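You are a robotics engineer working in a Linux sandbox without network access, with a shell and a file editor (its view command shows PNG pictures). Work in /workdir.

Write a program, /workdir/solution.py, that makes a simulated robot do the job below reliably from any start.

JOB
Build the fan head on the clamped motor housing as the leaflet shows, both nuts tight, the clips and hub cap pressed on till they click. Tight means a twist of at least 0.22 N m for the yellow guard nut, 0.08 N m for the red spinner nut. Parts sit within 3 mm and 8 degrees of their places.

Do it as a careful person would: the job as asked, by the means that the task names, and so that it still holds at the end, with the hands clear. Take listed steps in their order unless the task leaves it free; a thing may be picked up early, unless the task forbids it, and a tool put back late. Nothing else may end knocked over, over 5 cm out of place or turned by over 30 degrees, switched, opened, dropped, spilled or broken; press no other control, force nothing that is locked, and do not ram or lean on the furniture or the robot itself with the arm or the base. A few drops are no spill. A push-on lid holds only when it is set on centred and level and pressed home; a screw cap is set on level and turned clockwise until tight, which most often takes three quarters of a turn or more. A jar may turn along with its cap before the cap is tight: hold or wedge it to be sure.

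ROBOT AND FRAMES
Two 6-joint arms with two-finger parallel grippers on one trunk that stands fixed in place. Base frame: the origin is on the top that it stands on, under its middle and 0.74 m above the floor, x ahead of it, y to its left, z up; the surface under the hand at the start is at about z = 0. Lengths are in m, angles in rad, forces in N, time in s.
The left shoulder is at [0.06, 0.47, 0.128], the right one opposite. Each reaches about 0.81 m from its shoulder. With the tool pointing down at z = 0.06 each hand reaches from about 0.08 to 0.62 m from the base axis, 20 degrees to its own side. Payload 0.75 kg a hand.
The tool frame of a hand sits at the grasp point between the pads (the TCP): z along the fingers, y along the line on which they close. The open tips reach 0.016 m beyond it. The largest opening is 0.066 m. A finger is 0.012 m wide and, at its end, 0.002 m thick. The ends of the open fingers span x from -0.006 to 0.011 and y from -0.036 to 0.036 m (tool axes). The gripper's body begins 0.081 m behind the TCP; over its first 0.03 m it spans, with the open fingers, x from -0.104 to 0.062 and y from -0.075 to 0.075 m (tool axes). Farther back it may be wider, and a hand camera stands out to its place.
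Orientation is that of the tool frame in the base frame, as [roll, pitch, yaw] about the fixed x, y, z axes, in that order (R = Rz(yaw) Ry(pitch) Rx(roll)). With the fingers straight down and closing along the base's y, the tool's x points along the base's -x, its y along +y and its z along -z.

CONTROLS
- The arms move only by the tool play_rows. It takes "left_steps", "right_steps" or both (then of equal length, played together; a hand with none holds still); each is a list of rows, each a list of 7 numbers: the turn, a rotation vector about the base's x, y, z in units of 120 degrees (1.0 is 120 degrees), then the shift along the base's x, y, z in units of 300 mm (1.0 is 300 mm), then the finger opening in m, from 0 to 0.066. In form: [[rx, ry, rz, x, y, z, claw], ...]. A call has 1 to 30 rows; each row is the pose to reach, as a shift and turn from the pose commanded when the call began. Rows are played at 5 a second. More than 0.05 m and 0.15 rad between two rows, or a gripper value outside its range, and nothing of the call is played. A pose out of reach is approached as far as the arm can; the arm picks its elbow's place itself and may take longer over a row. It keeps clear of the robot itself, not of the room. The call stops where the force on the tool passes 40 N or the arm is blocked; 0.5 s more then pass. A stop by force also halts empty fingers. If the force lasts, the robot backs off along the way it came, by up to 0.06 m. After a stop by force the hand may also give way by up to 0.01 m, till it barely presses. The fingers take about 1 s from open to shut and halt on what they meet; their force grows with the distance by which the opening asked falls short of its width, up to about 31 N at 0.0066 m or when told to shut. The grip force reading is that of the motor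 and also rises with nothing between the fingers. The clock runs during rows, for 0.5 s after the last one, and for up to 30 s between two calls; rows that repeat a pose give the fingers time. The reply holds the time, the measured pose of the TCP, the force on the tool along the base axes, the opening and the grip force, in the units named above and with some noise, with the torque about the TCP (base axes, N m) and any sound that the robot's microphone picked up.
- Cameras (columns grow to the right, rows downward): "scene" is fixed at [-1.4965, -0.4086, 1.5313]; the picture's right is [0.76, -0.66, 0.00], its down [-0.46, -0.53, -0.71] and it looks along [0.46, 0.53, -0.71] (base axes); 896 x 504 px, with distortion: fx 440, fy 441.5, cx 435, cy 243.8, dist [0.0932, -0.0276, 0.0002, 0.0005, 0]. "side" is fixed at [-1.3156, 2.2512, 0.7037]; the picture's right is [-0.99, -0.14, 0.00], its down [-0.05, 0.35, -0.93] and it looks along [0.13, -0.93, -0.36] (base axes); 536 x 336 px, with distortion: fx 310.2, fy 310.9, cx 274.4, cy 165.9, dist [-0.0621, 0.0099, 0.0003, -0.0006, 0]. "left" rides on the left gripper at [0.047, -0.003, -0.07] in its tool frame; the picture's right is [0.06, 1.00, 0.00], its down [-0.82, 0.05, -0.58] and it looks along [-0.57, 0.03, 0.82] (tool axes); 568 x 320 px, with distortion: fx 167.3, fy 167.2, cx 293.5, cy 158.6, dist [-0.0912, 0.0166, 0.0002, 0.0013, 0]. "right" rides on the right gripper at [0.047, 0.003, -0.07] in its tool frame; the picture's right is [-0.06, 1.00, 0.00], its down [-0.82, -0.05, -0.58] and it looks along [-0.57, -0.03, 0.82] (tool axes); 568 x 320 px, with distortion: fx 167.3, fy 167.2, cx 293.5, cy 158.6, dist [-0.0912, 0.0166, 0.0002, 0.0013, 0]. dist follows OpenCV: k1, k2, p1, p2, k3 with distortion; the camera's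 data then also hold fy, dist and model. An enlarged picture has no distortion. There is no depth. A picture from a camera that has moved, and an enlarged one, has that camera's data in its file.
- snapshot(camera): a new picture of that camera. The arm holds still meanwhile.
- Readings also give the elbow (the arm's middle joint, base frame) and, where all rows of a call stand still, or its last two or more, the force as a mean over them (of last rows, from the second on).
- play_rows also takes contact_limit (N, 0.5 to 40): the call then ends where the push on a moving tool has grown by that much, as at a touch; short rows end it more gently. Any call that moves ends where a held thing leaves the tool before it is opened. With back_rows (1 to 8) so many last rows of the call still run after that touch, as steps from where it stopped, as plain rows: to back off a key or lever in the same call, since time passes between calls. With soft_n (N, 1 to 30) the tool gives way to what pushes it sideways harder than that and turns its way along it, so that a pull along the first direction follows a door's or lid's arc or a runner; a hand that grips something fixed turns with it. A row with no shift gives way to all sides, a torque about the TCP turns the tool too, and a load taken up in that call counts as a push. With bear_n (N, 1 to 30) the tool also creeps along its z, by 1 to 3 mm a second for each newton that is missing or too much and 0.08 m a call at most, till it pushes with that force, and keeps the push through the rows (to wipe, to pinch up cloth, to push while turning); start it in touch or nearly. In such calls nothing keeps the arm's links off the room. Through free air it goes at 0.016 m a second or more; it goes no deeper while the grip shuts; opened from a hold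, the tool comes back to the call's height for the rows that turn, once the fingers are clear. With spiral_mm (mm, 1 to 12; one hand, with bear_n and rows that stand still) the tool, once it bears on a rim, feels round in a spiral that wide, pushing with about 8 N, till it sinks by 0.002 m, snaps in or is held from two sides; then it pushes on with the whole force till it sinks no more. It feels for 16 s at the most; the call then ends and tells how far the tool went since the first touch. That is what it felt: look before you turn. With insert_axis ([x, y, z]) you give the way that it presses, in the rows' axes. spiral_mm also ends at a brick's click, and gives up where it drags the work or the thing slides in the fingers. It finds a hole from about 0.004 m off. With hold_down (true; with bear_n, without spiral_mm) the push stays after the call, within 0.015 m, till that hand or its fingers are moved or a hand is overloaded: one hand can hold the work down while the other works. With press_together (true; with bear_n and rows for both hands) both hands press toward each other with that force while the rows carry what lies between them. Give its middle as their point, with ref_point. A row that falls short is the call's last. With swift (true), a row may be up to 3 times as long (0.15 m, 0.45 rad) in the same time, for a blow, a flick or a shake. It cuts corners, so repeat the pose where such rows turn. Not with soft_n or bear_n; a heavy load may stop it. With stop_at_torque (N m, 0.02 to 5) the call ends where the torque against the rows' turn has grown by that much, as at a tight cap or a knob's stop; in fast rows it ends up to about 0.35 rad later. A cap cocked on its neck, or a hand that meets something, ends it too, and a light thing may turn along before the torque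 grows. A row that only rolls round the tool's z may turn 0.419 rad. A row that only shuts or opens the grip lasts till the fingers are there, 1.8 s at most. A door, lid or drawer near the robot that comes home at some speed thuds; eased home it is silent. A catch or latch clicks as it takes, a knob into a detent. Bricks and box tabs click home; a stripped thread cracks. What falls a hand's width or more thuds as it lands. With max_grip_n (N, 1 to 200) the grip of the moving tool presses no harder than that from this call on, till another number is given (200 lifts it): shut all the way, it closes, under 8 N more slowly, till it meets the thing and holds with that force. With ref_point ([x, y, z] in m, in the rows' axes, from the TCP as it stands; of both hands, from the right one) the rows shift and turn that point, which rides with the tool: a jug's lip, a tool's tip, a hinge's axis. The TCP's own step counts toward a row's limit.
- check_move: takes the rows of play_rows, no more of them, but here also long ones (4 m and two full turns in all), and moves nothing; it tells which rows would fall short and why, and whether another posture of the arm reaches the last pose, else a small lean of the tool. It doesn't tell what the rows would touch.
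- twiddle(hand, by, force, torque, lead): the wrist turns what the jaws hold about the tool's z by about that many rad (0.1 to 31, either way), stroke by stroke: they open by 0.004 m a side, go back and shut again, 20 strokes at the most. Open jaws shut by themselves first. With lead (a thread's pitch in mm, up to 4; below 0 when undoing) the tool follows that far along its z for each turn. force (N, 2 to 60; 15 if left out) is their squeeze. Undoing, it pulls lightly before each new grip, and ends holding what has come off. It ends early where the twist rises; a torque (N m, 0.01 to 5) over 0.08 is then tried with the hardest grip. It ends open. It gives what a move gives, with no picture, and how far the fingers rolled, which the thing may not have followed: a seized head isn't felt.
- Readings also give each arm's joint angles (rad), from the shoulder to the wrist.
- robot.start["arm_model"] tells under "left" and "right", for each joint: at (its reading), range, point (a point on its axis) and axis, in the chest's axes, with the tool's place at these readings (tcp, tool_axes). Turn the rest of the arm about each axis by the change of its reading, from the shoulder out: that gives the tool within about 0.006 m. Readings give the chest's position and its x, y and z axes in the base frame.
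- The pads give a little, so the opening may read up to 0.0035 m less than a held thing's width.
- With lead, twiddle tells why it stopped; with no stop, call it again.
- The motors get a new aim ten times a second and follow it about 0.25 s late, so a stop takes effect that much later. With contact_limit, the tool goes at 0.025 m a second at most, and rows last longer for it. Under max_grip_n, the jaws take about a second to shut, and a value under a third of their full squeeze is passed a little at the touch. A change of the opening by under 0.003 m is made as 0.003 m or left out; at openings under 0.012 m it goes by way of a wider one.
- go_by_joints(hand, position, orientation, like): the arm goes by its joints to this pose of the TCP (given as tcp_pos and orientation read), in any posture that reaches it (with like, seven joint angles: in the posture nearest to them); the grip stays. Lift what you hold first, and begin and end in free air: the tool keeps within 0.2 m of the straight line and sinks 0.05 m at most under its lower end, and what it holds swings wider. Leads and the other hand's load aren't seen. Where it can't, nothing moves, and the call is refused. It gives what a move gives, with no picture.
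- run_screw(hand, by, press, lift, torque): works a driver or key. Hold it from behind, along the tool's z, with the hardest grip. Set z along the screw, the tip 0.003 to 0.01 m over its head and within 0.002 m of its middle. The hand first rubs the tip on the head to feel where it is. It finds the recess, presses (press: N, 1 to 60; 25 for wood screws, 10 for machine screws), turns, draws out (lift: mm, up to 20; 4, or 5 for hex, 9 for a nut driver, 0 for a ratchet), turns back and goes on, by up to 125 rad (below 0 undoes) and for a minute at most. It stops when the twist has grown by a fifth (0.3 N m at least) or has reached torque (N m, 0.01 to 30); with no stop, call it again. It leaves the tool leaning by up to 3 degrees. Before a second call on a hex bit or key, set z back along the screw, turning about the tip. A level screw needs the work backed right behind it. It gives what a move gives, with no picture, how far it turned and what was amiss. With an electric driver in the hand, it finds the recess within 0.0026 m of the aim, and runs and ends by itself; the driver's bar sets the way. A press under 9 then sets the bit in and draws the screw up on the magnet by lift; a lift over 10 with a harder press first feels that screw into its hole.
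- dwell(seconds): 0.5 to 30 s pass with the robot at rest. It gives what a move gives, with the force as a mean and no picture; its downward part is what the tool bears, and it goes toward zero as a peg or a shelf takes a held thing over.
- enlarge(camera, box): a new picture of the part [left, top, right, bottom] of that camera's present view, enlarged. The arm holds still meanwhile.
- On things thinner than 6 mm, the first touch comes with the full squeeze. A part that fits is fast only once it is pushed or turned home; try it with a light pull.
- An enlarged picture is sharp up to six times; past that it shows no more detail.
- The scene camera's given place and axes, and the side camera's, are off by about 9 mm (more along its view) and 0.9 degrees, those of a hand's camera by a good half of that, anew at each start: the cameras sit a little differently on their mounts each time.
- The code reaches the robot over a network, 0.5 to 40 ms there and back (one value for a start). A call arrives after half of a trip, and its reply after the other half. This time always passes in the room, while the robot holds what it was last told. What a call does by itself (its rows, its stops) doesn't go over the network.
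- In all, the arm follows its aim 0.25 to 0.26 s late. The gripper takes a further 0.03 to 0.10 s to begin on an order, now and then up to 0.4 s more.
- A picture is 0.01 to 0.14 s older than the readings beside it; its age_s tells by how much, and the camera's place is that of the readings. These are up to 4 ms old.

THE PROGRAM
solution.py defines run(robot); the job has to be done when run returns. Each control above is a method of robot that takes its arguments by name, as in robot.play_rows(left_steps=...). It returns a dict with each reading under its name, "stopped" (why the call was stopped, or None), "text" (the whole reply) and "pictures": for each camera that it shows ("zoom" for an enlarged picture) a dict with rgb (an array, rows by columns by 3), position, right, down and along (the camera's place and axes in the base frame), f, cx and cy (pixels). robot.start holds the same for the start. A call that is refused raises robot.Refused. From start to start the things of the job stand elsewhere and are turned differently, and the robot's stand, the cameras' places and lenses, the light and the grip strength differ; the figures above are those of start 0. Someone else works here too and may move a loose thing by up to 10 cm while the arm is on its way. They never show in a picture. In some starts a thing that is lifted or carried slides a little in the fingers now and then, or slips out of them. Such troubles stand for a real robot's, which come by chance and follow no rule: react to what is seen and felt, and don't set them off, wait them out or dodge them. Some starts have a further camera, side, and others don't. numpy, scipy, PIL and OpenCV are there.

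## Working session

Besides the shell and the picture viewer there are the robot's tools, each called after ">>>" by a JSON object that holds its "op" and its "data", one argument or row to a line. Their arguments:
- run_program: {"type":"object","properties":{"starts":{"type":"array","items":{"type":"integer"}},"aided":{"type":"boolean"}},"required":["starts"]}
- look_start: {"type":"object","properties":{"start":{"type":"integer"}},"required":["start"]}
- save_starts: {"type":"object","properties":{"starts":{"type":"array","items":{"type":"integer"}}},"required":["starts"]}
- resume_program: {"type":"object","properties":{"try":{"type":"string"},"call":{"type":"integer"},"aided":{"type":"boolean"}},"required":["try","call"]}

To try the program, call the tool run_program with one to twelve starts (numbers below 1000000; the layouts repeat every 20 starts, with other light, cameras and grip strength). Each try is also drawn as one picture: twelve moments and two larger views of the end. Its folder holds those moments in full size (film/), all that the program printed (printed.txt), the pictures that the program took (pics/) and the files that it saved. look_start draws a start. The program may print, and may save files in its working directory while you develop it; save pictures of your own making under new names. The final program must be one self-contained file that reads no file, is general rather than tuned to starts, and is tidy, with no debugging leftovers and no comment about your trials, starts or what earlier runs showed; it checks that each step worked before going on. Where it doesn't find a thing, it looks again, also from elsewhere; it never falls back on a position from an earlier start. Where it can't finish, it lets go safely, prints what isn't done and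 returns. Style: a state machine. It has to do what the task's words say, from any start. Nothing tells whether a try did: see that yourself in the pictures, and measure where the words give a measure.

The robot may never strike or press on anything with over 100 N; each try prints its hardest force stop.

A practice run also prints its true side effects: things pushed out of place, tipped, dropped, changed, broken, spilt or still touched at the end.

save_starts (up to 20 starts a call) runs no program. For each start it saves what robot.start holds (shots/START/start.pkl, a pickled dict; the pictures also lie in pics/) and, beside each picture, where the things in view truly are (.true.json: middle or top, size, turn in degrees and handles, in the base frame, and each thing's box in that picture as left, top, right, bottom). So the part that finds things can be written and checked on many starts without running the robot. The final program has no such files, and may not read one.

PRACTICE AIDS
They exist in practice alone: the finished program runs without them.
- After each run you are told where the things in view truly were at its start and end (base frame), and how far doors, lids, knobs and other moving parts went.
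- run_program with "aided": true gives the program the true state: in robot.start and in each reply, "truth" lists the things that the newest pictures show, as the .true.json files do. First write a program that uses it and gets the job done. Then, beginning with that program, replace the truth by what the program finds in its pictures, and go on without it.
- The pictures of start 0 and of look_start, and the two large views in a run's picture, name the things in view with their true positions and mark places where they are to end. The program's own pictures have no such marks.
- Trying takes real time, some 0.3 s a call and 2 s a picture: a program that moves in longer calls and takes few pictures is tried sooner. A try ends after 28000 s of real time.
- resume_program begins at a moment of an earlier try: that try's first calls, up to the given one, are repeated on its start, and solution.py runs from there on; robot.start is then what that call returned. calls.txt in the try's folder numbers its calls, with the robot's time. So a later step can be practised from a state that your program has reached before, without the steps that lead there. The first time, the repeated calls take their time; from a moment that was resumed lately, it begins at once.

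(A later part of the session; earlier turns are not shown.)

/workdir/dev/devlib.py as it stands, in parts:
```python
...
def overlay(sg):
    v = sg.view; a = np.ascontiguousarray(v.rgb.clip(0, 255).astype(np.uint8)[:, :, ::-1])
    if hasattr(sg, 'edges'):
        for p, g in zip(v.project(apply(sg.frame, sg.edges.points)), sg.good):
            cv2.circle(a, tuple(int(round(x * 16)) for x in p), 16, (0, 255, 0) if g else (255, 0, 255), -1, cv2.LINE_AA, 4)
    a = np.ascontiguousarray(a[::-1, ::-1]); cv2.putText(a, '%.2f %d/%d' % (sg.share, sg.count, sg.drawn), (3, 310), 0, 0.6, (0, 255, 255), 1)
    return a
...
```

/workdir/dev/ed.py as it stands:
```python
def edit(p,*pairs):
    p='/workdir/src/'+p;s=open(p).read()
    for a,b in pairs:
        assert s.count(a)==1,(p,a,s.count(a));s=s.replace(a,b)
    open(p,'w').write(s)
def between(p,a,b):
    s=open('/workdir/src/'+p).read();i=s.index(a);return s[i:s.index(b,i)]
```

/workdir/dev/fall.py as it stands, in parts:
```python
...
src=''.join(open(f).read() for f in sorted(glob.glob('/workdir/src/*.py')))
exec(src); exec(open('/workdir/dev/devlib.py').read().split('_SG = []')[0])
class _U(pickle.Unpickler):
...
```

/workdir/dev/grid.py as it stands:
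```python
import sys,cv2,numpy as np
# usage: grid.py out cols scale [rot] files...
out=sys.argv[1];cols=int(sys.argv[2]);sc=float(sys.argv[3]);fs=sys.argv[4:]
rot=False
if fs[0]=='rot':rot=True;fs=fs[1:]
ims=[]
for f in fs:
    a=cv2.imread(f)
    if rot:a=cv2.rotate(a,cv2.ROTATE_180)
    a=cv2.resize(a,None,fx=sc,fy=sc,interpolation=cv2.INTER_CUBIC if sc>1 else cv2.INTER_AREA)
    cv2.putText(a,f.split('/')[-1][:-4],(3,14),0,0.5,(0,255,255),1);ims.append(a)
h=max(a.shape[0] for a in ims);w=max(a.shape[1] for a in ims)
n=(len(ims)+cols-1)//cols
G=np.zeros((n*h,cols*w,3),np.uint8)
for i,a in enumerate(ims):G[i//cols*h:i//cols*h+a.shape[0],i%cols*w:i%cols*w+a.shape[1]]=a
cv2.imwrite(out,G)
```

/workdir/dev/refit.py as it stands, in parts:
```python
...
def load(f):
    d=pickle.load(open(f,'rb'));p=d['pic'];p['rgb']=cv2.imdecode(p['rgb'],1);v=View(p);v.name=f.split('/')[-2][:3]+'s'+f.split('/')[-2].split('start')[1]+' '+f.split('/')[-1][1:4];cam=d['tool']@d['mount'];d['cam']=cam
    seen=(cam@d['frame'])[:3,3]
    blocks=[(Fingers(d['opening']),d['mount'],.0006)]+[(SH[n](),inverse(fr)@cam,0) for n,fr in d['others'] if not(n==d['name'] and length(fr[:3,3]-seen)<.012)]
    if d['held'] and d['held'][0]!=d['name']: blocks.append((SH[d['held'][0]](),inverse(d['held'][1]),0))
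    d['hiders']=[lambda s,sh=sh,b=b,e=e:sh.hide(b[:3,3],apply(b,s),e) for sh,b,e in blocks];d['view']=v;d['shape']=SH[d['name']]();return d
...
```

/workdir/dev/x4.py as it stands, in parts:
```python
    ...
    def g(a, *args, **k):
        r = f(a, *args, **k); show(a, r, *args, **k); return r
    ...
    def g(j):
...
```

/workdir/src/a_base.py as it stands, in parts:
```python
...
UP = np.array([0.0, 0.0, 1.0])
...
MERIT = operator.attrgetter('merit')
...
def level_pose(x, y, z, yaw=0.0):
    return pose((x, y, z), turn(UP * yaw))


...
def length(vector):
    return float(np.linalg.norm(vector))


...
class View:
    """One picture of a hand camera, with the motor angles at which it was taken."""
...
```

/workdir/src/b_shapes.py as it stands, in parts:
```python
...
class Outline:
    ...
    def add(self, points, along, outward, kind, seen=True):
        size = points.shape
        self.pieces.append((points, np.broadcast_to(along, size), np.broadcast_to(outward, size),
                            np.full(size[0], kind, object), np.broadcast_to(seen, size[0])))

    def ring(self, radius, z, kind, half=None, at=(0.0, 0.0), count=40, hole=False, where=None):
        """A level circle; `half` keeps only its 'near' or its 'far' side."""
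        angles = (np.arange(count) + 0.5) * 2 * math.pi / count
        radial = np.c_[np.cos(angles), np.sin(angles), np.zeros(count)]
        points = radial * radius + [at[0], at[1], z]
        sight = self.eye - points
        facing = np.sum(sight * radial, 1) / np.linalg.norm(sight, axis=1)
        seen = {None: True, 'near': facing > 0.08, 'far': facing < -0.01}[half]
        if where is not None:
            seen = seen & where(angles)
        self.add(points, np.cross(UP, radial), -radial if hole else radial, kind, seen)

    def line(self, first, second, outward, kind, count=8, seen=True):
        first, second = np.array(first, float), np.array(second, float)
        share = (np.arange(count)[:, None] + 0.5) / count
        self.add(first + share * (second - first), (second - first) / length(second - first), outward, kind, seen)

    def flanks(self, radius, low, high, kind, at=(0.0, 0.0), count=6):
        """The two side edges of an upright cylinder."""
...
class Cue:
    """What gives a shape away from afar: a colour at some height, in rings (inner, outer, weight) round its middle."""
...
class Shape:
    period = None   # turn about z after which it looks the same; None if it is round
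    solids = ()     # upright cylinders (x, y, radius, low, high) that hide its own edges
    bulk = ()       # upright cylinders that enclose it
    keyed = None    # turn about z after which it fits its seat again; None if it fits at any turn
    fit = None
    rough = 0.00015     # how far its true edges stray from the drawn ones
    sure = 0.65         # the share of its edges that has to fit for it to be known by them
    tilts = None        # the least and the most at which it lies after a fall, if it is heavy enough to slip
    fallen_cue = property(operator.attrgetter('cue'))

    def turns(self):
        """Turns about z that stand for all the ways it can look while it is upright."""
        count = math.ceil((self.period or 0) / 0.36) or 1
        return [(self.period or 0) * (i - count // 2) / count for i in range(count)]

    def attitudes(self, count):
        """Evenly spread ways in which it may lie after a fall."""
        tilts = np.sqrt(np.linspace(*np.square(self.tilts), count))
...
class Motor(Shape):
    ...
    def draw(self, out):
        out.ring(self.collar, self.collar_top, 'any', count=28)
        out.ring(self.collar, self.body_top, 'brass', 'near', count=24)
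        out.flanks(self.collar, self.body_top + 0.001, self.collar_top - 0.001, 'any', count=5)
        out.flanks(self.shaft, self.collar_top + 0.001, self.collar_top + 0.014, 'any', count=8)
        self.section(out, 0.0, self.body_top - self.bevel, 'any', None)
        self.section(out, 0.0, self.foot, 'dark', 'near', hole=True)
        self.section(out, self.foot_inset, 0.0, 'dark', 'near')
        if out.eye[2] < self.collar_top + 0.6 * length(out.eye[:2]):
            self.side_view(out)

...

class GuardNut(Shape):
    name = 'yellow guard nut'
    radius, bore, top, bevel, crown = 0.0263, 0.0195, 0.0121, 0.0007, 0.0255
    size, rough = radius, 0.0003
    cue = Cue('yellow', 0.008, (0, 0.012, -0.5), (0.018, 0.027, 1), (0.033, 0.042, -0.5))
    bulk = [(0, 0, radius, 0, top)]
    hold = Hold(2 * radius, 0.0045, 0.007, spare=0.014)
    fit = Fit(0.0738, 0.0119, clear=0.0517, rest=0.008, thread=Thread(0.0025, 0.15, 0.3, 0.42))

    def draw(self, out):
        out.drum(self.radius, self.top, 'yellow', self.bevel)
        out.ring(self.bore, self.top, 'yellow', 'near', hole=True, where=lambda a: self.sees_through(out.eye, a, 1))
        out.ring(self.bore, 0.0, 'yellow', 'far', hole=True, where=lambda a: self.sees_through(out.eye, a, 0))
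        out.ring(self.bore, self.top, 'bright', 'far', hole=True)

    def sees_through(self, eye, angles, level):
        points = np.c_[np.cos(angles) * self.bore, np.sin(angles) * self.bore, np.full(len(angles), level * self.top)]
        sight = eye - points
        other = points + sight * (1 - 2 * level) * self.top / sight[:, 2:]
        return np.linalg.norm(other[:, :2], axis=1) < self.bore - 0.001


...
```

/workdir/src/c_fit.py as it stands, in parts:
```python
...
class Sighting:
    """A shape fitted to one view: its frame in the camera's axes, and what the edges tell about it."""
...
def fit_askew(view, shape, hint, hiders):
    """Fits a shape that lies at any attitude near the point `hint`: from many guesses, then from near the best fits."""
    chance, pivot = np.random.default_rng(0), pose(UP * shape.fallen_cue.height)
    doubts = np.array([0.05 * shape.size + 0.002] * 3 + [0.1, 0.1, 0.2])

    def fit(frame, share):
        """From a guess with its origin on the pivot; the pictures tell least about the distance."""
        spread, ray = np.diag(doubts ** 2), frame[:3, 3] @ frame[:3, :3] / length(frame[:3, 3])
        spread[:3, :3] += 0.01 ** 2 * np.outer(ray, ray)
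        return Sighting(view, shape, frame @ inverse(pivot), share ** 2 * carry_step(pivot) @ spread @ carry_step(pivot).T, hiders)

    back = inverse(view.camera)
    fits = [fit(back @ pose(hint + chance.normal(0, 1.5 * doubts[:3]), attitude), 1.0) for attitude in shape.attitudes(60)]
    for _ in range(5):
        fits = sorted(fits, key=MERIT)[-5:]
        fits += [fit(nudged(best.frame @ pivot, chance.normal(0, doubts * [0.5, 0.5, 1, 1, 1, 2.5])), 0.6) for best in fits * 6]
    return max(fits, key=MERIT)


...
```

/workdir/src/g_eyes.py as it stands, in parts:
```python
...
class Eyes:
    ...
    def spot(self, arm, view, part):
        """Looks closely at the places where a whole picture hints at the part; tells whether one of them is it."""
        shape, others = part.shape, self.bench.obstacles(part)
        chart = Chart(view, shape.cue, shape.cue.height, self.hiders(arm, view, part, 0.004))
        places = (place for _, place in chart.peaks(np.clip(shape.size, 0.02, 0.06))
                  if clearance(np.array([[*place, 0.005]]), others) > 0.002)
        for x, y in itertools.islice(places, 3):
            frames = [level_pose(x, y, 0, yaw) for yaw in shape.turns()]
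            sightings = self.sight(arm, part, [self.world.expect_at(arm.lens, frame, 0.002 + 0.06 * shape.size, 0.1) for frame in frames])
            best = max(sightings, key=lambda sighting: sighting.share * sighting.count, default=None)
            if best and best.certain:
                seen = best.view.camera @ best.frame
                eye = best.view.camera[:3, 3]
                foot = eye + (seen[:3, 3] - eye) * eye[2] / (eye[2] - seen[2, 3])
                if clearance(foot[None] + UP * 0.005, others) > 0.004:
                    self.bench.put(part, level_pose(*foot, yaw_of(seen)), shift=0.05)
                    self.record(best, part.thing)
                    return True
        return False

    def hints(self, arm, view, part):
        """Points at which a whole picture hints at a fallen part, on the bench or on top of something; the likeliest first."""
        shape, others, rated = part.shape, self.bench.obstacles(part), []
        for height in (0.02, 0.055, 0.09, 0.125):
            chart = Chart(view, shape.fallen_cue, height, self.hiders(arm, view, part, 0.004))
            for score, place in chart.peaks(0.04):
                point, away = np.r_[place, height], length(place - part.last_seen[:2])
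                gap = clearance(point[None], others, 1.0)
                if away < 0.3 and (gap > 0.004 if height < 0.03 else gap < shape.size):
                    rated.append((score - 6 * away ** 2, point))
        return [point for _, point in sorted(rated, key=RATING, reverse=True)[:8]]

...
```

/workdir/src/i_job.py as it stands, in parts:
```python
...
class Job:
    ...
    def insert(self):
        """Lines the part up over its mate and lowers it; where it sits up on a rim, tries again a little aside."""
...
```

```bash
cd /workdir; for s in 22 28 42; do echo == $s; awk '/DROP/{f=1} f' runs/050_start$s/log.txt | grep -E "DROP|hunt|TROUBLE|MOVE|look |HOME|held" | cut -c1-150 | head -26; done
```

```text
== 22
[86 92] DROP fan motor at 62 mm row 7 15
[86 92] TROUBLE carry the right arm was stopped on its way
[91 100] look fan motor 0.22 n 22/129 moved [  -0.3   -0.6   -9.6  256.5 -217.7    0.8]
[93 104] look fan motor 0.24 n 12/146 moved [  0.1   0.1 -19.  -17.2 121.    0.2]
[95 107] look fan motor 0.29 n 28/121 moved [   0.1    0.1   -7.3 -111.   -32.     3.9]
[98 110] hunt fan motor [543.  -8.  20.] 0.45 83/187 mid [543.8 -30.1  23.3] z [  0.  -99.9   3.5] 13s
[99 110] hunt fan motor [ 447. -110.   20.] 0.28 50/180 mid [424.6 -89.8  16.9] z [-0.9 99.9  3.5] 16s
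[100 110] hunt fan motor [396. -35.  90.] 0.42 59/142 mid [367.1 -40.1 113.2] z [-83.7 -10.8  53.7] 14s
[101 110] hunt fan motor [351. -47.  90.] 0.44 87/198 mid [358.7 -43.6  90.9] z [ 0.2 97.2 23.4] 16s
[102 110] hunt fan motor [282.  64.  20.] 0.29 53/189 mid [295.   78.8  57.2] z [43.6 60.6 66.6] 18s
[103 110] hunt fan motor [360.  -8.  90.] 0.38 70/185 mid [367.9 -33.7 100.1] z [ 35.8 -92.8   9.8] 15s
[104 110] hunt fan motor [426. 151.  20.] 0.47 82/175 mid [402.8 193.1  20. ] z [-47.8  86.   17.8] 13s
[105 110] hunt fan motor [540. -74.  20.] 0.52 70/135 mid [528.8 -84.5  54. ] z [-74.8 -58.3  31.7] 13s
[108 233] hunt fan motor [549.  -5.  20.] 0.96 45/180 mid [576.6 -11.7  13.7] z [93.9  2.5 34.3] 8s
[109 233] hunt fan motor [282.  64.  20.] 0.43 85/198 mid [314.5  93.7  49.8] z [26.  84.  47.6] 12s
[110 233] hunt fan motor [369. -50.  90.] 0.47 95/200 mid [400.7 -50.   94. ] z [ 87.6 -46.6 -12.3] 15s
[111 233] hunt fan motor [594.  -8. 125.] 0.59 34/154 mid [611.2   3.7 100.2] z [93.1 30.2 20.6] 13s
[112 233] hunt fan motor [378.  -8.  90.] 0.41 67/189 mid [375.7 -33.   87.6] z [ 39.1 -91.6   9.3] 13s
[113 233] hunt fan motor [ 447. -110.   20.] 0.30 52/199 mid [424.  -90.4  -2. ] z [ 1.6 99.9  5.1] 13s
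[114 233] hunt fan motor [243. -38.  20.] 0.63 109/174 mid [224.  -57.5   9.4] z [-58.8 -80.9  -1.9] 12s
[115 233] hunt fan motor [423. 154.  20.] 0.49 68/139 mid [423.9 138.7  25.4] z [ 29.3 -93.1  21.8] 12s
[117 335] look fan motor 0.63 n 112/183 moved [  -2.    -2.6   -0.8    5.5    0.5 -106.8]
[119 338] look fan motor 0.60 n 80/134 moved [-0.6  0.1  0.3 11.5 -2.9  9.3]
[121 341] look fan motor 0.58 n 107/186 moved [-0.4 -0.1  0.4  4.3 -1.3  6.5]
[124 345] hunt fan motor [540.  -5.  20.] 0.67 55/174 mid [568.8  -4.   27.4] z [87.9  4.7 47.5] 7s
[125 345] hunt fan motor [390. -23.  90.] 0.34 59/174 mid [356.6 -19.7 107.1] z [-99.   -1.2 -14.3] 11s
== 28
[77 93] DROP fan motor at 170 mm row 15 29
[77 93] TROUBLE carry the left arm was stopped on its way
[83 102] hunt fan motor [483.  19.  20.] 0.24 30/127 mid [473.3  39.4  66.6] z [-79.2  25.3  55.6] 15s
[84 102] hunt fan motor [591.  28.  20.] 0.44 76/174 mid [585.    8.4  38.1] z [ -8.2 -99.6   3.6] 15s
[85 102] hunt fan motor [510. 154.  20.] 0.26 50/191 mid [520.5 186.5  27.3] z [ 8.6 94.5 31.7] 15s
[86 102] hunt fan motor [492. 190.  20.] 0.27 41/154 mid [520.9 191.5  28.1] z [ 94.9  12.7 -28.7] 15s
[87 102] hunt fan motor [516. 262.  20.] 0.23 44/192 mid [517.  234.7  39.5] z [  8.2 -99.5   5.7] 16s
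[88 102] hunt fan motor [576. 175.  20.] 0.34 48/177 mid [554.6 191.8  13.3] z [ 28.8  95.  -12.2] 17s
[89 102] hunt fan motor [603. 205.  20.] 0.27 34/124 mid [635.  214.1 -23.8] z [ 80.3  22.2 -55.3] 13s
[90 102] hunt fan motor [588. -14.  20.] 0.49 81/171 mid [597.2 -32.4  28.2] z [ -1.5 -99.9  -4.6] 12s
[93 225] hunt fan motor [363. 211.  20.] 0.52 85/165 mid [344.  218.3  16.7] z [-75.6  54.2 -36.7] 14s
[94 225] hunt fan motor [486.  16.  20.] 0.23 28/122 mid [479.8  21.3  44.8] z [-87.2  -7.8  48.2] 13s
[95 225] hunt fan motor [507. 157.  20.] 0.32 45/156 mid [518.8 185.1  30.2] z [24.6 96.9 -1.7] 13s
[96 225] hunt fan motor [594.  22.  20.] 0.68 48/176 mid [621.5  22.5  27.5] z [83.7 -4.1 54.5] 9s
[97 225] hunt fan motor [390. -11.  90.] 0.33 62/190 mid [370.8  13.7 106.5] z [-62.6  77.8   4.7] 14s
[98 225] hunt fan motor [603. 202.  20.] 0.31 45/146 mid [621.9 218.2 -10.6] z [ 89.9  33.3 -28.3] 12s
[99 225] hunt fan motor [354.   7.  90.] 0.42 81/195 mid [355.3   1.2  94.1] z [  2.1 -97.4  22.8] 13s
[100 225] hunt fan motor [576. 169.  20.] 0.28 50/193 mid [543.4 194.   40.1] z [-63.5  76.7   9. ] 12s
[103 331] hunt fan motor [582. 175.  20.] 0.43 22/189 mid [599.5 198.1   6.1] z [40.5 83.2 38. ] 9s
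[104 331] hunt fan motor [600.  28.  20.] 0.90 47/179 mid [626.4  12.5  20.6] z [93.  -3.9 36.5] 7s
[105 331] hunt fan motor [489.  19.  20.] 0.27 34/126 mid [488.8  39.9  67. ] z [-51.2  64.5  56.7] 11s
[106 331] hunt fan motor [519. 157.  20.] 0.18 35/199 mid [532.3 161.1  34.9] z [ 94.2 -23.6  23.8] 12s
[107 331] hunt fan motor [363. 211.  20.] 0.62 108/174 mid [342.9 221.8  15. ] z [-87.1  43.9 -22.2] 12s
[108 331] hunt fan motor [594. -53.  20.] 0.90 54/182 mid [621.3 -55.1  27.4] z [93.  -3.2 36.5] 6s
[109 331] hunt fan motor [591. -11.  20.] 0.92 44/177 mid [625.7 -24.4  19. ] z [93.1 -4.1 36.4] 6s
[110 331] hunt fan motor [591. -95.  20.] 0.94 44/181 mid [ 623.9 -112.9   15.3] z [93.1 -3.4 36.3] 6s
== 42
[80 85] DROP fan motor at 61 mm row 7 15
[80 85] TROUBLE carry the right arm was stopped on its way
[85 93] look fan motor 0.25 n 17/136 moved [   0.2    0.2  -21.   276.2 -163.9    0. ]
[87 96] look fan motor 0.11 n 11/145 moved [  0.2   0.6 -15.4 -48.1  69.4   2.5]
[89 100] look fan motor 0.24 n 24/127 moved [ -0.    0.1 -17.6 -47.1  -4.9   2.1]
[92 103] hunt fan motor [393. -35.  90.] 0.41 50/121 mid [365.6 -40.6 113.8] z [-83.8  -9.4  53.8] 15s
[93 103] hunt fan motor [348. -44.  90.] 0.30 54/178 mid [338.1 -61.2 116.5] z [-59.1 -78.6 -18.1] 16s
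[94 103] hunt fan motor [ 444. -110.   20.] 0.27 48/178 mid [424.3 -91.1  16.2] z [-5.2 99.1 12.3] 16s
[95 103] hunt fan motor [540. -11.  20.] 0.44 81/186 mid [540.9 -31.4  25.6] z [ -0.6 -99.9   4. ] 13s
[96 103] hunt fan motor [282.  64.  20.] 0.30 60/198 mid [290.9  85.1  42.1] z [49.9 75.3 42.9] 17s
[97 103] hunt fan motor [357.  -5.  90.] 0.35 69/196 mid [363.9 -40.1 116.2] z [ 74.6 -66.    9.1] 14s
[98 103] hunt fan motor [423. 154.  20.] 0.51 100/195 mid [404.4 170.5   7.8] z [-88.7  44.6  11.8] 13s
[99 103] hunt fan motor [285. -89.  20.] 0.78 115/186 mid [306.8 -78.1  19.1] z [96.2  9.7 25.5] 15s
[101 226] look fan motor 0.63 n 108/185 moved [  0.4  -1.7  -0.2 -10.4  -0.7  23.9]
[103 229] look fan motor 0.64 n 123/192 moved [ 0.3  0.6  0.2 -1.3  2.5  4.3]
[105 232] look fan motor 0.66 n 128/195 moved [  0.9  -0.    0.1   0.9   1.7 -22.5]
[105 232] MOVE fan motor right effort 16.8 from [270.  -81.8  11.3] to [ 460. -280.] lean 0.95 
[108 242] look fan motor 0.70 n 92/131 moved [ 0.7 -0.4 -0.3 -0.  -1.6  7.9]
[110 245] look fan motor 0.69 n 92/133 moved [ 0.7 -0.3  0.1 -3.1 -2.4 -8.9]
[114 251]   held [-32.1   0.1  40. ] [ 812.8   -0.8 -582.6]
[116 253]   held [-32.1   0.1  40. ] [ 812.8    0.8 -582.5]
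[119 261]   held [-31.1   0.2  41.6] [ 787.6   -1.3 -616.2]
[125 272] look fan motor 0.63 n 79/125 moved [  0.6   0.5   0.5   1.3   1.  -13.1]
[125 272] MOVE fan motor right effort 2.5 from [ 460.8 -279.4    0.1] to seat lean -0.15 
[127 277] look fan motor 0.52 n 69/132 moved [ 0.5 -0.7  0.5  0.5  0.6 -0.5]
[128 277] look fan motor 0.55 n 73/132 moved [ 0.7 -0.6  0.   1.1  0.8 13.2]
```

```bash
cd /workdir/runs; python3 ../dev/grid.py /tmp/g.jpg 3 0.75 050_start22/s114_hunt.jpg 050_start22/s117_motorf.jpg 050_start22/s119_motorf.jpg 050_start42/s103_motorf.jpg 050_start42/s108_motorf.jpg 050_start42/s127_motorf.jpg 050_start22/p097_all.jpg 050_start28/p082_all.jpg 050_start28/s107_hunt.jpg
```

```text
(no output)
```

View /tmp/g.jpg

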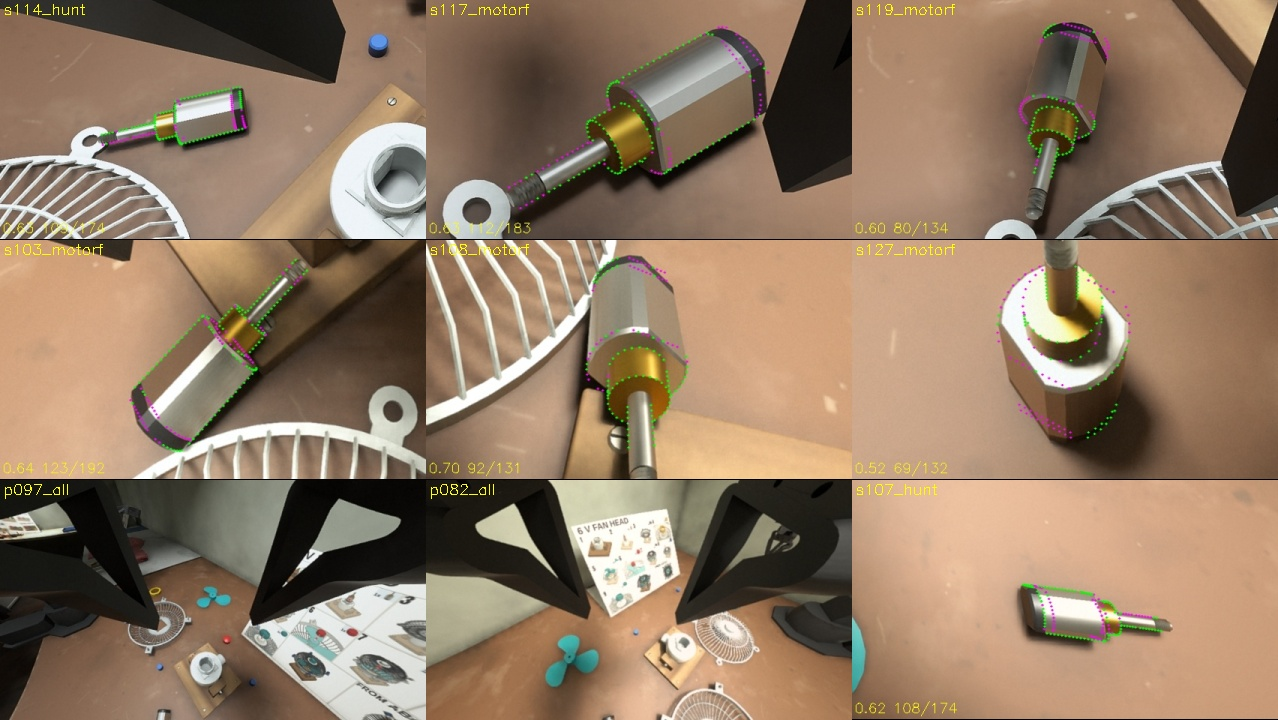

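```bash
cd /workdir/runs; python3 ../dev/grid.py /tmp/g.jpg 2 1.3 050_start22/s117_motorf.jpg 050_start22/s121_motorf.jpg 050_start42/s103_motorf.jpg 050_start42/s105_motorf.jpg; grep -h "look fan motor" 047_start1*/log.txt | awk '{print $6}' | sort | awk '{a[NR]=$1} END{print NR, a[1], a[int(NR*.05)], a[int(NR*.25)], a[int(NR*.5)], a[NR]}'; diff ../src_v4/b_shapes.py ../src/b_shapes.py | grep -A12 -i "solids" | head -40
```

```text
37 0.34 0.34 0.79 0.86 0.98
<     solids = ((0, 0, 0.0072, 0.039, 0.0465), (0, 0, 0.0025, 0.047, 0.077))
---
>     fallen_cue = Cue('grey', 0.019, (0, 0.013, 1), (0.026, 0.036, -1))
>     solids = ((0, 0, 0.0072, 0.039, 0.0465), (0, 0, 0.0025, 0.047, 0.077), (0, 0, 0.0102, 0.001, 0.035))
284a298,307
>         if out.eye[2] < self.collar_top + 0.6 * length(out.eye[:2]):
>             self.side_view(out)
> 
>     def side_view(self, out):
>         across = np.cross(UP, out.eye) / length(out.eye[:2])
>         y = np.clip(across[1] * self.radius, -self.flat, self.flat)
>         corner = np.array([math.copysign(math.sqrt(self.radius ** 2 - y ** 2), across[0]), y, 0])
>         for side in (-1, 1):
>             out.line(side * corner + UP * 0.001, side * corner + UP * (self.body_top - 0.002), side * across, 'any', 16)
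>         out.flanks(self.shaft, self.collar_top + 0.015, self.top - 0.001, 'any', count=8)
324c347
```

View /tmp/g.jpg

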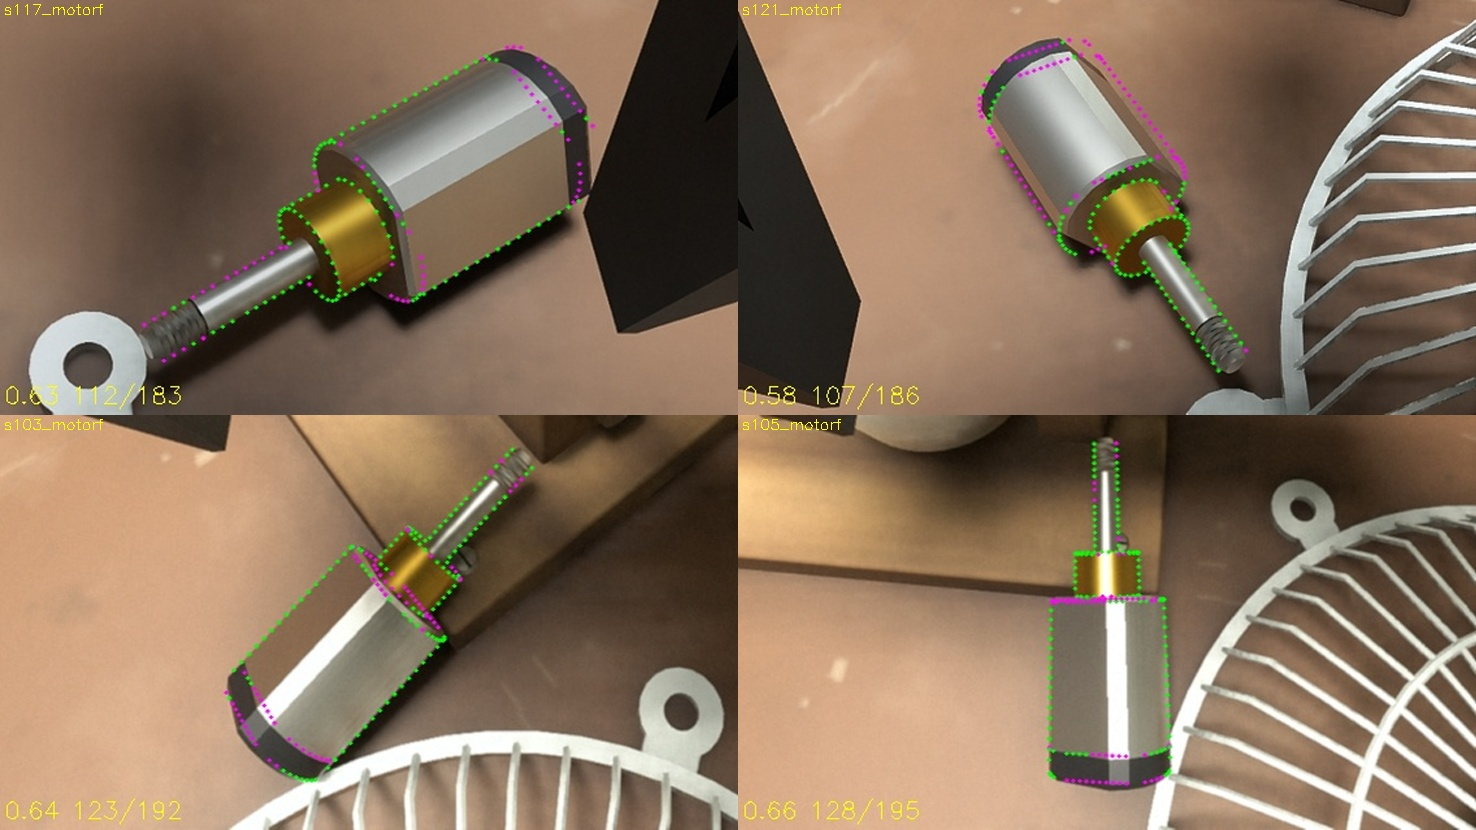

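```bash
cd /workdir; cat > /tmp/e.py <<'E'
import sys; sys.path.insert(0,'/workdir/dev')
from ed import *
edit('b_shapes.py',
("        self.add(points, np.cross(UP, radial), -radial if hole else radial, kind, seen)\n",
"        outward = radial - UP * (half == 'near')\n        self.add(points, np.cross(UP, radial), -outward if hole else outward, kind, seen)\n"),
("    fallen_cue = Cue('grey', 0.019, (0, 0.013, 1), (0.026, 0.036, -1))\n",""),
("    fallen_cue = property(operator.attrgetter('cue'))\n",""),
(between('b_shapes.py',"        out.ring(self.collar, self.collar_top, 'any', count=28)","class GuardNut"),
'''        half = None if out.eye[2] > self.collar_top else 'near'
        out.ring(self.collar, self.collar_top, 'any', half, count=28)
        if half is None:
            out.ring(self.collar, self.body_top, 'brass', 'near', count=24)
        out.flanks(self.collar, self.body_top + 0.001, self.collar_top - 0.001, 'any', count=5)
        out.flanks(self.shaft, self.collar_top + 0.001, self.collar_top + 0.014, 'any', count=8)
        self.section(out, 0.0, self.body_top - self.bevel, 'any', half)
        self.section(out, 0.0, self.foot, 'dark', 'near', hole=True)
        self.section(out, self.foot_inset, 0.0, 'dark', 'near')
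        if out.eye[2] < self.collar_top + 0.6 * length(out.eye[:2]):
            self.side_view(out)

    def side_view(self, out):
        across = np.cross(UP, out.eye) / length(out.eye[:2])
        y = np.clip(across[1] * self.radius, -self.flat, self.flat)
        corner = np.array([math.copysign(math.sqrt(self.radius ** 2 - y ** 2), across[0]), y, 0])
        for side in (-1, 1):
            out.line(side * corner + UP * 0.001, side * corner + UP * (self.body_top - 0.002), side * across, 'any', 16)
        out.flanks(self.shaft, self.collar_top + 0.015, self.top - 0.001, 'any', count=8)

    def section(self, out, inset, z, kind, half, hole=False):
        """The outline of the body: a circle with two flats."""
        out.ring(self.radius - inset, z, kind, half, count=48, hole=hole, where=lambda a: np.abs(np.sin(a)) < 0.74)
        for side in (-1, 1):
            y, outward = side * (self.flat - inset), np.array([0, side, -(half == 'near')])
            out.line((-0.0075, y, z), (0.0075, y, z), -outward if hole else outward, kind, 10,
                     half is None or side * (out.eye[1] - y) > 0.01)


'''))
edit('c_fit.py',("shape.fallen_cue.height","shape.cue.height"))
edit('g_eyes.py',("shape.fallen_cue","shape.cue"))
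E
python3 /tmp/e.py; cat > dev/fall11.py <<'E'
exec(open('/workdir/dev/fall.py').read())
ims=[]; sh=Motor()
for p in ['050_start22/s117','050_start22/s119','050_start22/s121','050_start42/s101','050_start42/s103','050_start42/s105','050_start42/s108','050_start42/s110','050_start42/s127']:
    d=pickle.load(open('/workdir/runs/%s_motorf.pkl'%p,'rb')); d['pic']['rgb']=cv2.imdecode(d['pic']['rgb'],1); v=View(d['pic'])
    ss=[Sighting(v,sh,d['frame']@level_pose(0,0,0,y),np.diag([.001,.001,.001,.03,.03,.1])**2) for y in sh.turns()]
    print(p,' '.join('%.2f'%s.share for s in ss)); s=max(ss,key=MERIT); ims.append(cv2.resize(overlay(s),None,fx=.8,fy=.8,interpolation=cv2.INTER_AREA))
cv2.imwrite('/tmp/g.jpg',np.vstack([np.hstack(ims[i:i+3]) for i in (0,3,6)]))
E
python3 dev/fall11.py
```

```text
050_start22/s117 0.68 0.82 0.82 0.66 0.65 0.60 0.56 0.57 0.69
050_start22/s119 0.71 0.91 0.91 0.67 0.59 0.54 0.54 0.54 0.57
050_start22/s121 0.66 0.92 0.68 0.59 0.58 0.55 0.56 0.58 0.58
050_start42/s101 0.62 0.62 0.69 0.70 0.59 0.61 0.60 0.55 0.56
050_start42/s103 0.55 0.42 0.71 0.67 0.61 0.59 0.56 0.55 0.57
050_start42/s105 0.60 0.72 0.72 0.75 0.73 0.73 0.71 0.67 0.69
050_start42/s108 0.52 0.93 0.94 0.93 0.72 0.63 0.53 0.54 0.57
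050_start42/s110 0.51 0.70 0.93 0.93 0.70 0.61 0.59 0.50 0.53
050_start42/s127 0.45 0.55 0.56 0.69 0.54 0.50 0.39 0.34 0.40
```

View /tmp/g.jpg

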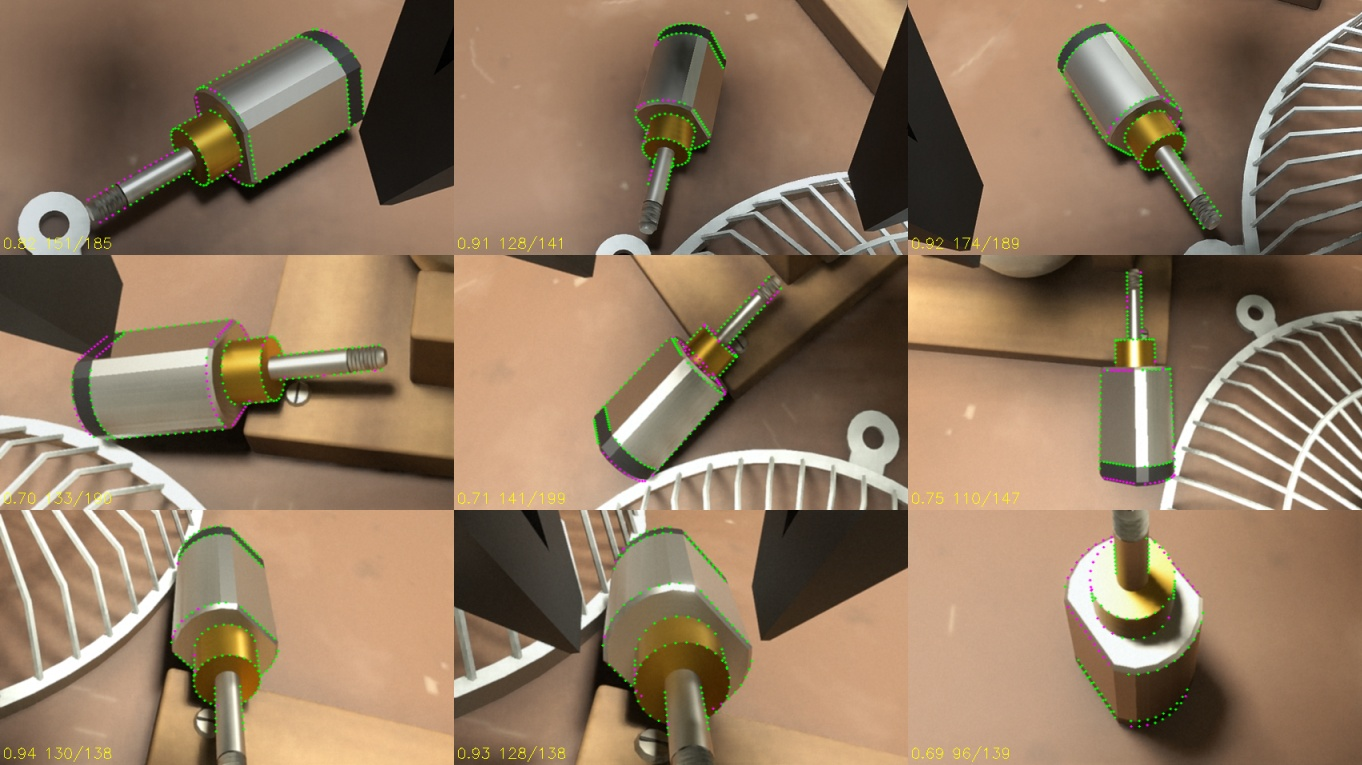

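```bash
cd /workdir; awk '/DROP/{f=1} f' runs/050_start43/log.txt | grep -E "DROP|hunt|TROUBLE|MOVE|HOME" | cut -c1-130 | head -44; awk '/DROP white/{f=1} f' runs/050_start43/log.txt | grep -E "look " | cut -c1-60 | head -9
```

```text
[76 86] DROP fan motor at 21 mm row 16 23
[76 86] TROUBLE carry the left arm was stopped on its way
[88 103] hunt fan motor [399. -77.  20.] 0.21 26/121 mid [388.6 -54.9  69.7] z [-76.9  59.   24.6] 15s
[89 103] hunt fan motor [ 444. -119.   20.] 0.27 34/128 mid [416.6 -90.7  69.3] z [-0.  79.2 61.1] 14s
[90 103] hunt fan motor [ 384. -155.   20.] 0.25 31/126 mid [ 377.3 -128.3   55.6] z [-69.2  60.9  38.8] 15s
[91 103] hunt fan motor [285.  55.  90.] 0.34 60/175 mid [303.3  33.4 101.4] z [ 48.2 -87.5   5. ] 17s
[92 103] hunt fan motor [357. 127.  20.] 0.61 108/176 mid [370.9 150.7   7.6] z [48.7 87.3 -1.3] 17s
[93 103] hunt fan motor [ 300. -107.   20.] 0.51 69/151 mid [ 284.1 -120.6   28.2] z [-33.8 -89.9 -27.8] 13s
[94 103] hunt fan motor [291.  13.  90.] 0.36 68/191 mid [302.   46.4 114.5] z [71.1 69.  13.5] 14s
[95 103] hunt fan motor [528.  97.  20.] 0.58 81/197 mid [534.6  73.4  34.9] z [ -2.5 -99.8   5.8] 12s
[101 230] MOVE fan motor left effort 14.6 from [350.7 116.1  12.2] to [420. 360.] lean 0.82 
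[119 266] MOVE fan motor left effort 2.2 from [420.5 359.2  -0. ] to seat lean 0.00 
[149 314] HOME fan motor [ 0.5  0.1 -0.8] [-1.7  6.1]
[149 314] MOVE blue guard clip right effort 6.8 from [211.8  48.5  -0. ] to [ 380. -280.] lean 0.00 
[169 358] MOVE grey rear guard left effort 0.0 from [191.8 183.4  -0.2] to seat lean 0.00 
[181 383] DROP grey rear guard at 8 mm row 14 20
[181 383] TROUBLE carry the left arm was stopped on its way
[193 400] hunt grey rear guard [261. 190.  55.] 1.00 133/232 mid [267.  192.8  21.4] z [ -0.3  -0.2 100. ] 9s
[199 418] MOVE grey rear guard left effort 0.0 from [266.8 193.3  -0.4] to seat lean 0.00 
[220 451] HOME grey rear guard [-0.  -0.3 -0.4] [ 2.3 -0.4]
[220 451] MOVE yellow guard nut left effort 0.0 from [499.7 358.7   0. ] to seat lean 0.00 
[279 593] HOME yellow guard nut [-0.5  0.4  0.3] [-0.7  6.7]
[279 593] MOVE teal rotor left effort 0.9 from [410.4 216.2  -0. ] to seat lean 0.00 
[282 598] TROUBLE approach the teal rotor is not where it was
[288 605] MOVE teal rotor left effort 0.9 from [406.9 241.7  -0. ] to seat lean 0.00 
[299 622] DROP teal rotor at 67 mm row 12 20
[299 622] TROUBLE carry the left arm was stopped on its way
[311 639] hunt teal rotor [444.  70.  20.] 0.96 125/137 mid [446.6  70.7   9.5] z [ -0.2   0.1 100. ] 10s
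[317 658] MOVE teal rotor left effort 2.6 from [446.9  71.2  -0.2] to seat lean 0.00 
[342 698] HOME teal rotor [ 0.4 -0.1  0.7] [1.7 0.6]
[342 698] MOVE red spinner nut left effort 7.7 from [482.8  31.    0. ] to [380. 280.] lean -0.30 
[361 730] MOVE red spinner nut left effort 1.4 from [381.5 278.7  -0. ] to seat lean 0.00 
[440 944] HOME red spinner nut [-0.4 -0.2 -0.2] [-3.1 -0.2]
[440 944] MOVE white front guard right effort 1.3 from [ 207.8 -156.9   -0.1] to seat lean -0.30 
[461 985] DROP white front guard at 59 mm row 4 12
[461 985] TROUBLE carry the right arm was stopped on its way
[474 1008] hunt white front guard [ 351. -122.   20.] 0.47 57/173 mid [ 333.4 -127.4   29.9] z [ 26.2 -82.8  49.6] 9s
[475 1008] hunt white front guard [345. -92.  55.] 0.44 49/112 mid [337.3 -98.1  29.6] z [-38.7 -78.4  48.6] 9s
[476 1008] hunt white front guard [333. -86.  20.] 0.50 46/102 mid [364.6 -78.8   0.5] z [ 45.3 -48.8  74.6] 8s
[477 1008] hunt white front guard [282. -41.  90.] 0.47 48/112 mid [303.7  10.6  60.1] z [-83.  -24.4  50.1] 8s
[478 1008] hunt white front guard [255. -47. 125.] 0.48 51/107 mid [253.5 -35.9  92.7] z [-62.8 -27.2  72.9] 9s
[479 1008] hunt white front guard [291. -26. 125.] 0.42 40/96 mid [290.2 -26.2 141.8] z [ 14.5 -63.2  76.1] 8s
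[480 1008] hunt white front guard [198. 109. 125.] 0.48 35/146 mid [231.6 110.4 100.5] z [-19.7 -43.9  87.7] 8s
[481 1008] hunt white front guard [219.  61. 125.] 0.35 40/134 mid [255.8  30.6 123.4] z [-61.5  45.4  64.4] 8s
[466 994] look white front guard 0.58 n 88/155 moved [ -0.1 
[468 997] look white front guard 0.59 n 87/158 moved [ 0.5  
[470 1000] look white front guard 0.50 n 77/155 moved [ 0.  
[493 1148] look white front guard 0.09 n 8/116 moved [ 2.7  
[495 1152] look white front guard 0.24 n 19/101 moved [ 1.1 
[497 1154] look white front guard 0.20 n 17/91 moved [ 0.3  
[509 1223] look white front guard 0.29 n 27/123 moved [-0.  
[511 1226] look white front guard 0.48 n 34/104 moved [ 0.1 
[513 1229] look white front guard 0.45 n 33/99 moved [-0.5  
```

```bash
cd /workdir/runs/050_start43; ls p4[6-9]*_all.jpg p50*_all.jpg; python3 ../../dev/grid.py /tmp/g.jpg 2 1.0 $(ls p4[6-9]*_all.jpg p50*_all.jpg | head -3) s466_guardw.jpg; grep -E "hunt white" log.txt | sed -n 9,24p | cut -c1-130
```

```text
p473_all.jpg
p483_all.jpg
p499_all.jpg
[484 1081] hunt white front guard [237. -35. 125.] 0.48 44/123 mid [246.8 -50.4 136.1] z [-15.7 -51.6  84.2] 8s
[485 1081] hunt white front guard [261. -44.  90.] 0.51 40/111 mid [249.9 -56.7  -9.1] z [-91.2  15.4  38. ] 8s
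[486 1081] hunt white front guard [273. -53. 125.] 0.57 50/115 mid [270.9 -64.9  23.1] z [-89.  -18.2  41.9] 8s
[487 1081] hunt white front guard [258. -89.  90.] 0.57 61/107 mid [259.4 -86.2  81.6] z [-23.5 -61.3  75.4] 8s
[488 1081] hunt white front guard [276. -92.  55.] 0.59 67/114 mid [260.6 -79.5  33.7] z [ -6.6 -69.9  71.2] 8s
[489 1081] hunt white front guard [291. -95.  20.] 0.44 49/121 mid [279.9 -66.5   6.5] z [ 69.3 -14.5  70.6] 8s
[490 1081] hunt white front guard [546.  43.  90.] 0.45 45/100 mid [536.6  18.8  46. ] z [68.9 -0.9 72.5] 8s
[491 1081] hunt white front guard [276. -50.  55.] 0.49 48/98 mid [273.  -68.5  60.1] z [-32.7 -78.5  52.6] 8s
[500 1157] hunt white front guard [255. -77.  55.] 0.59 54/111 mid [235.2 -74.8  36.3] z [-23.3 -77.5  58.7] 8s
[501 1157] hunt white front guard [282. -41.  90.] 0.59 58/98 mid [259.6 -84.7  83.4] z [-22.6 -56.6  79.3] 8s
[502 1157] hunt white front guard [255. -74.  90.] 0.56 58/104 mid [242.5 -93.9  35.8] z [-16.4 -67.9  71.5] 8s
[503 1157] hunt white front guard [297. -35. 125.] 0.42 43/107 mid [293.4 -46.2 117.2] z [ -0.7 -49.   87.2] 7s
[504 1157] hunt white front guard [261. -56. 125.] 0.59 56/117 mid [260.3 -59.1  74.2] z [-22.7 -78.5  57.6] 7s
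[505 1157] hunt white front guard [ 252. -119.   20.] 0.57 61/107 mid [ 229.  -106.6   17.9] z [-14.8 -60.7  78.1] 8s
[506 1157] hunt white front guard [297. -89.  90.] 0.47 31/100 mid [ 285.4 -119.9  113. ] z [-30.2 -59.9  74.2] 7s
[507 1157] hunt white front guard [252. -17. 125.] 0.47 36/115 mid [259.2 -17.  155.1] z [-21.1 -81.7  53.7] 7sls: cannot access 'p50*_all.jpg': No such file or directory
ls: cannot access 'p50*_all.jpg': No such file or directory
```

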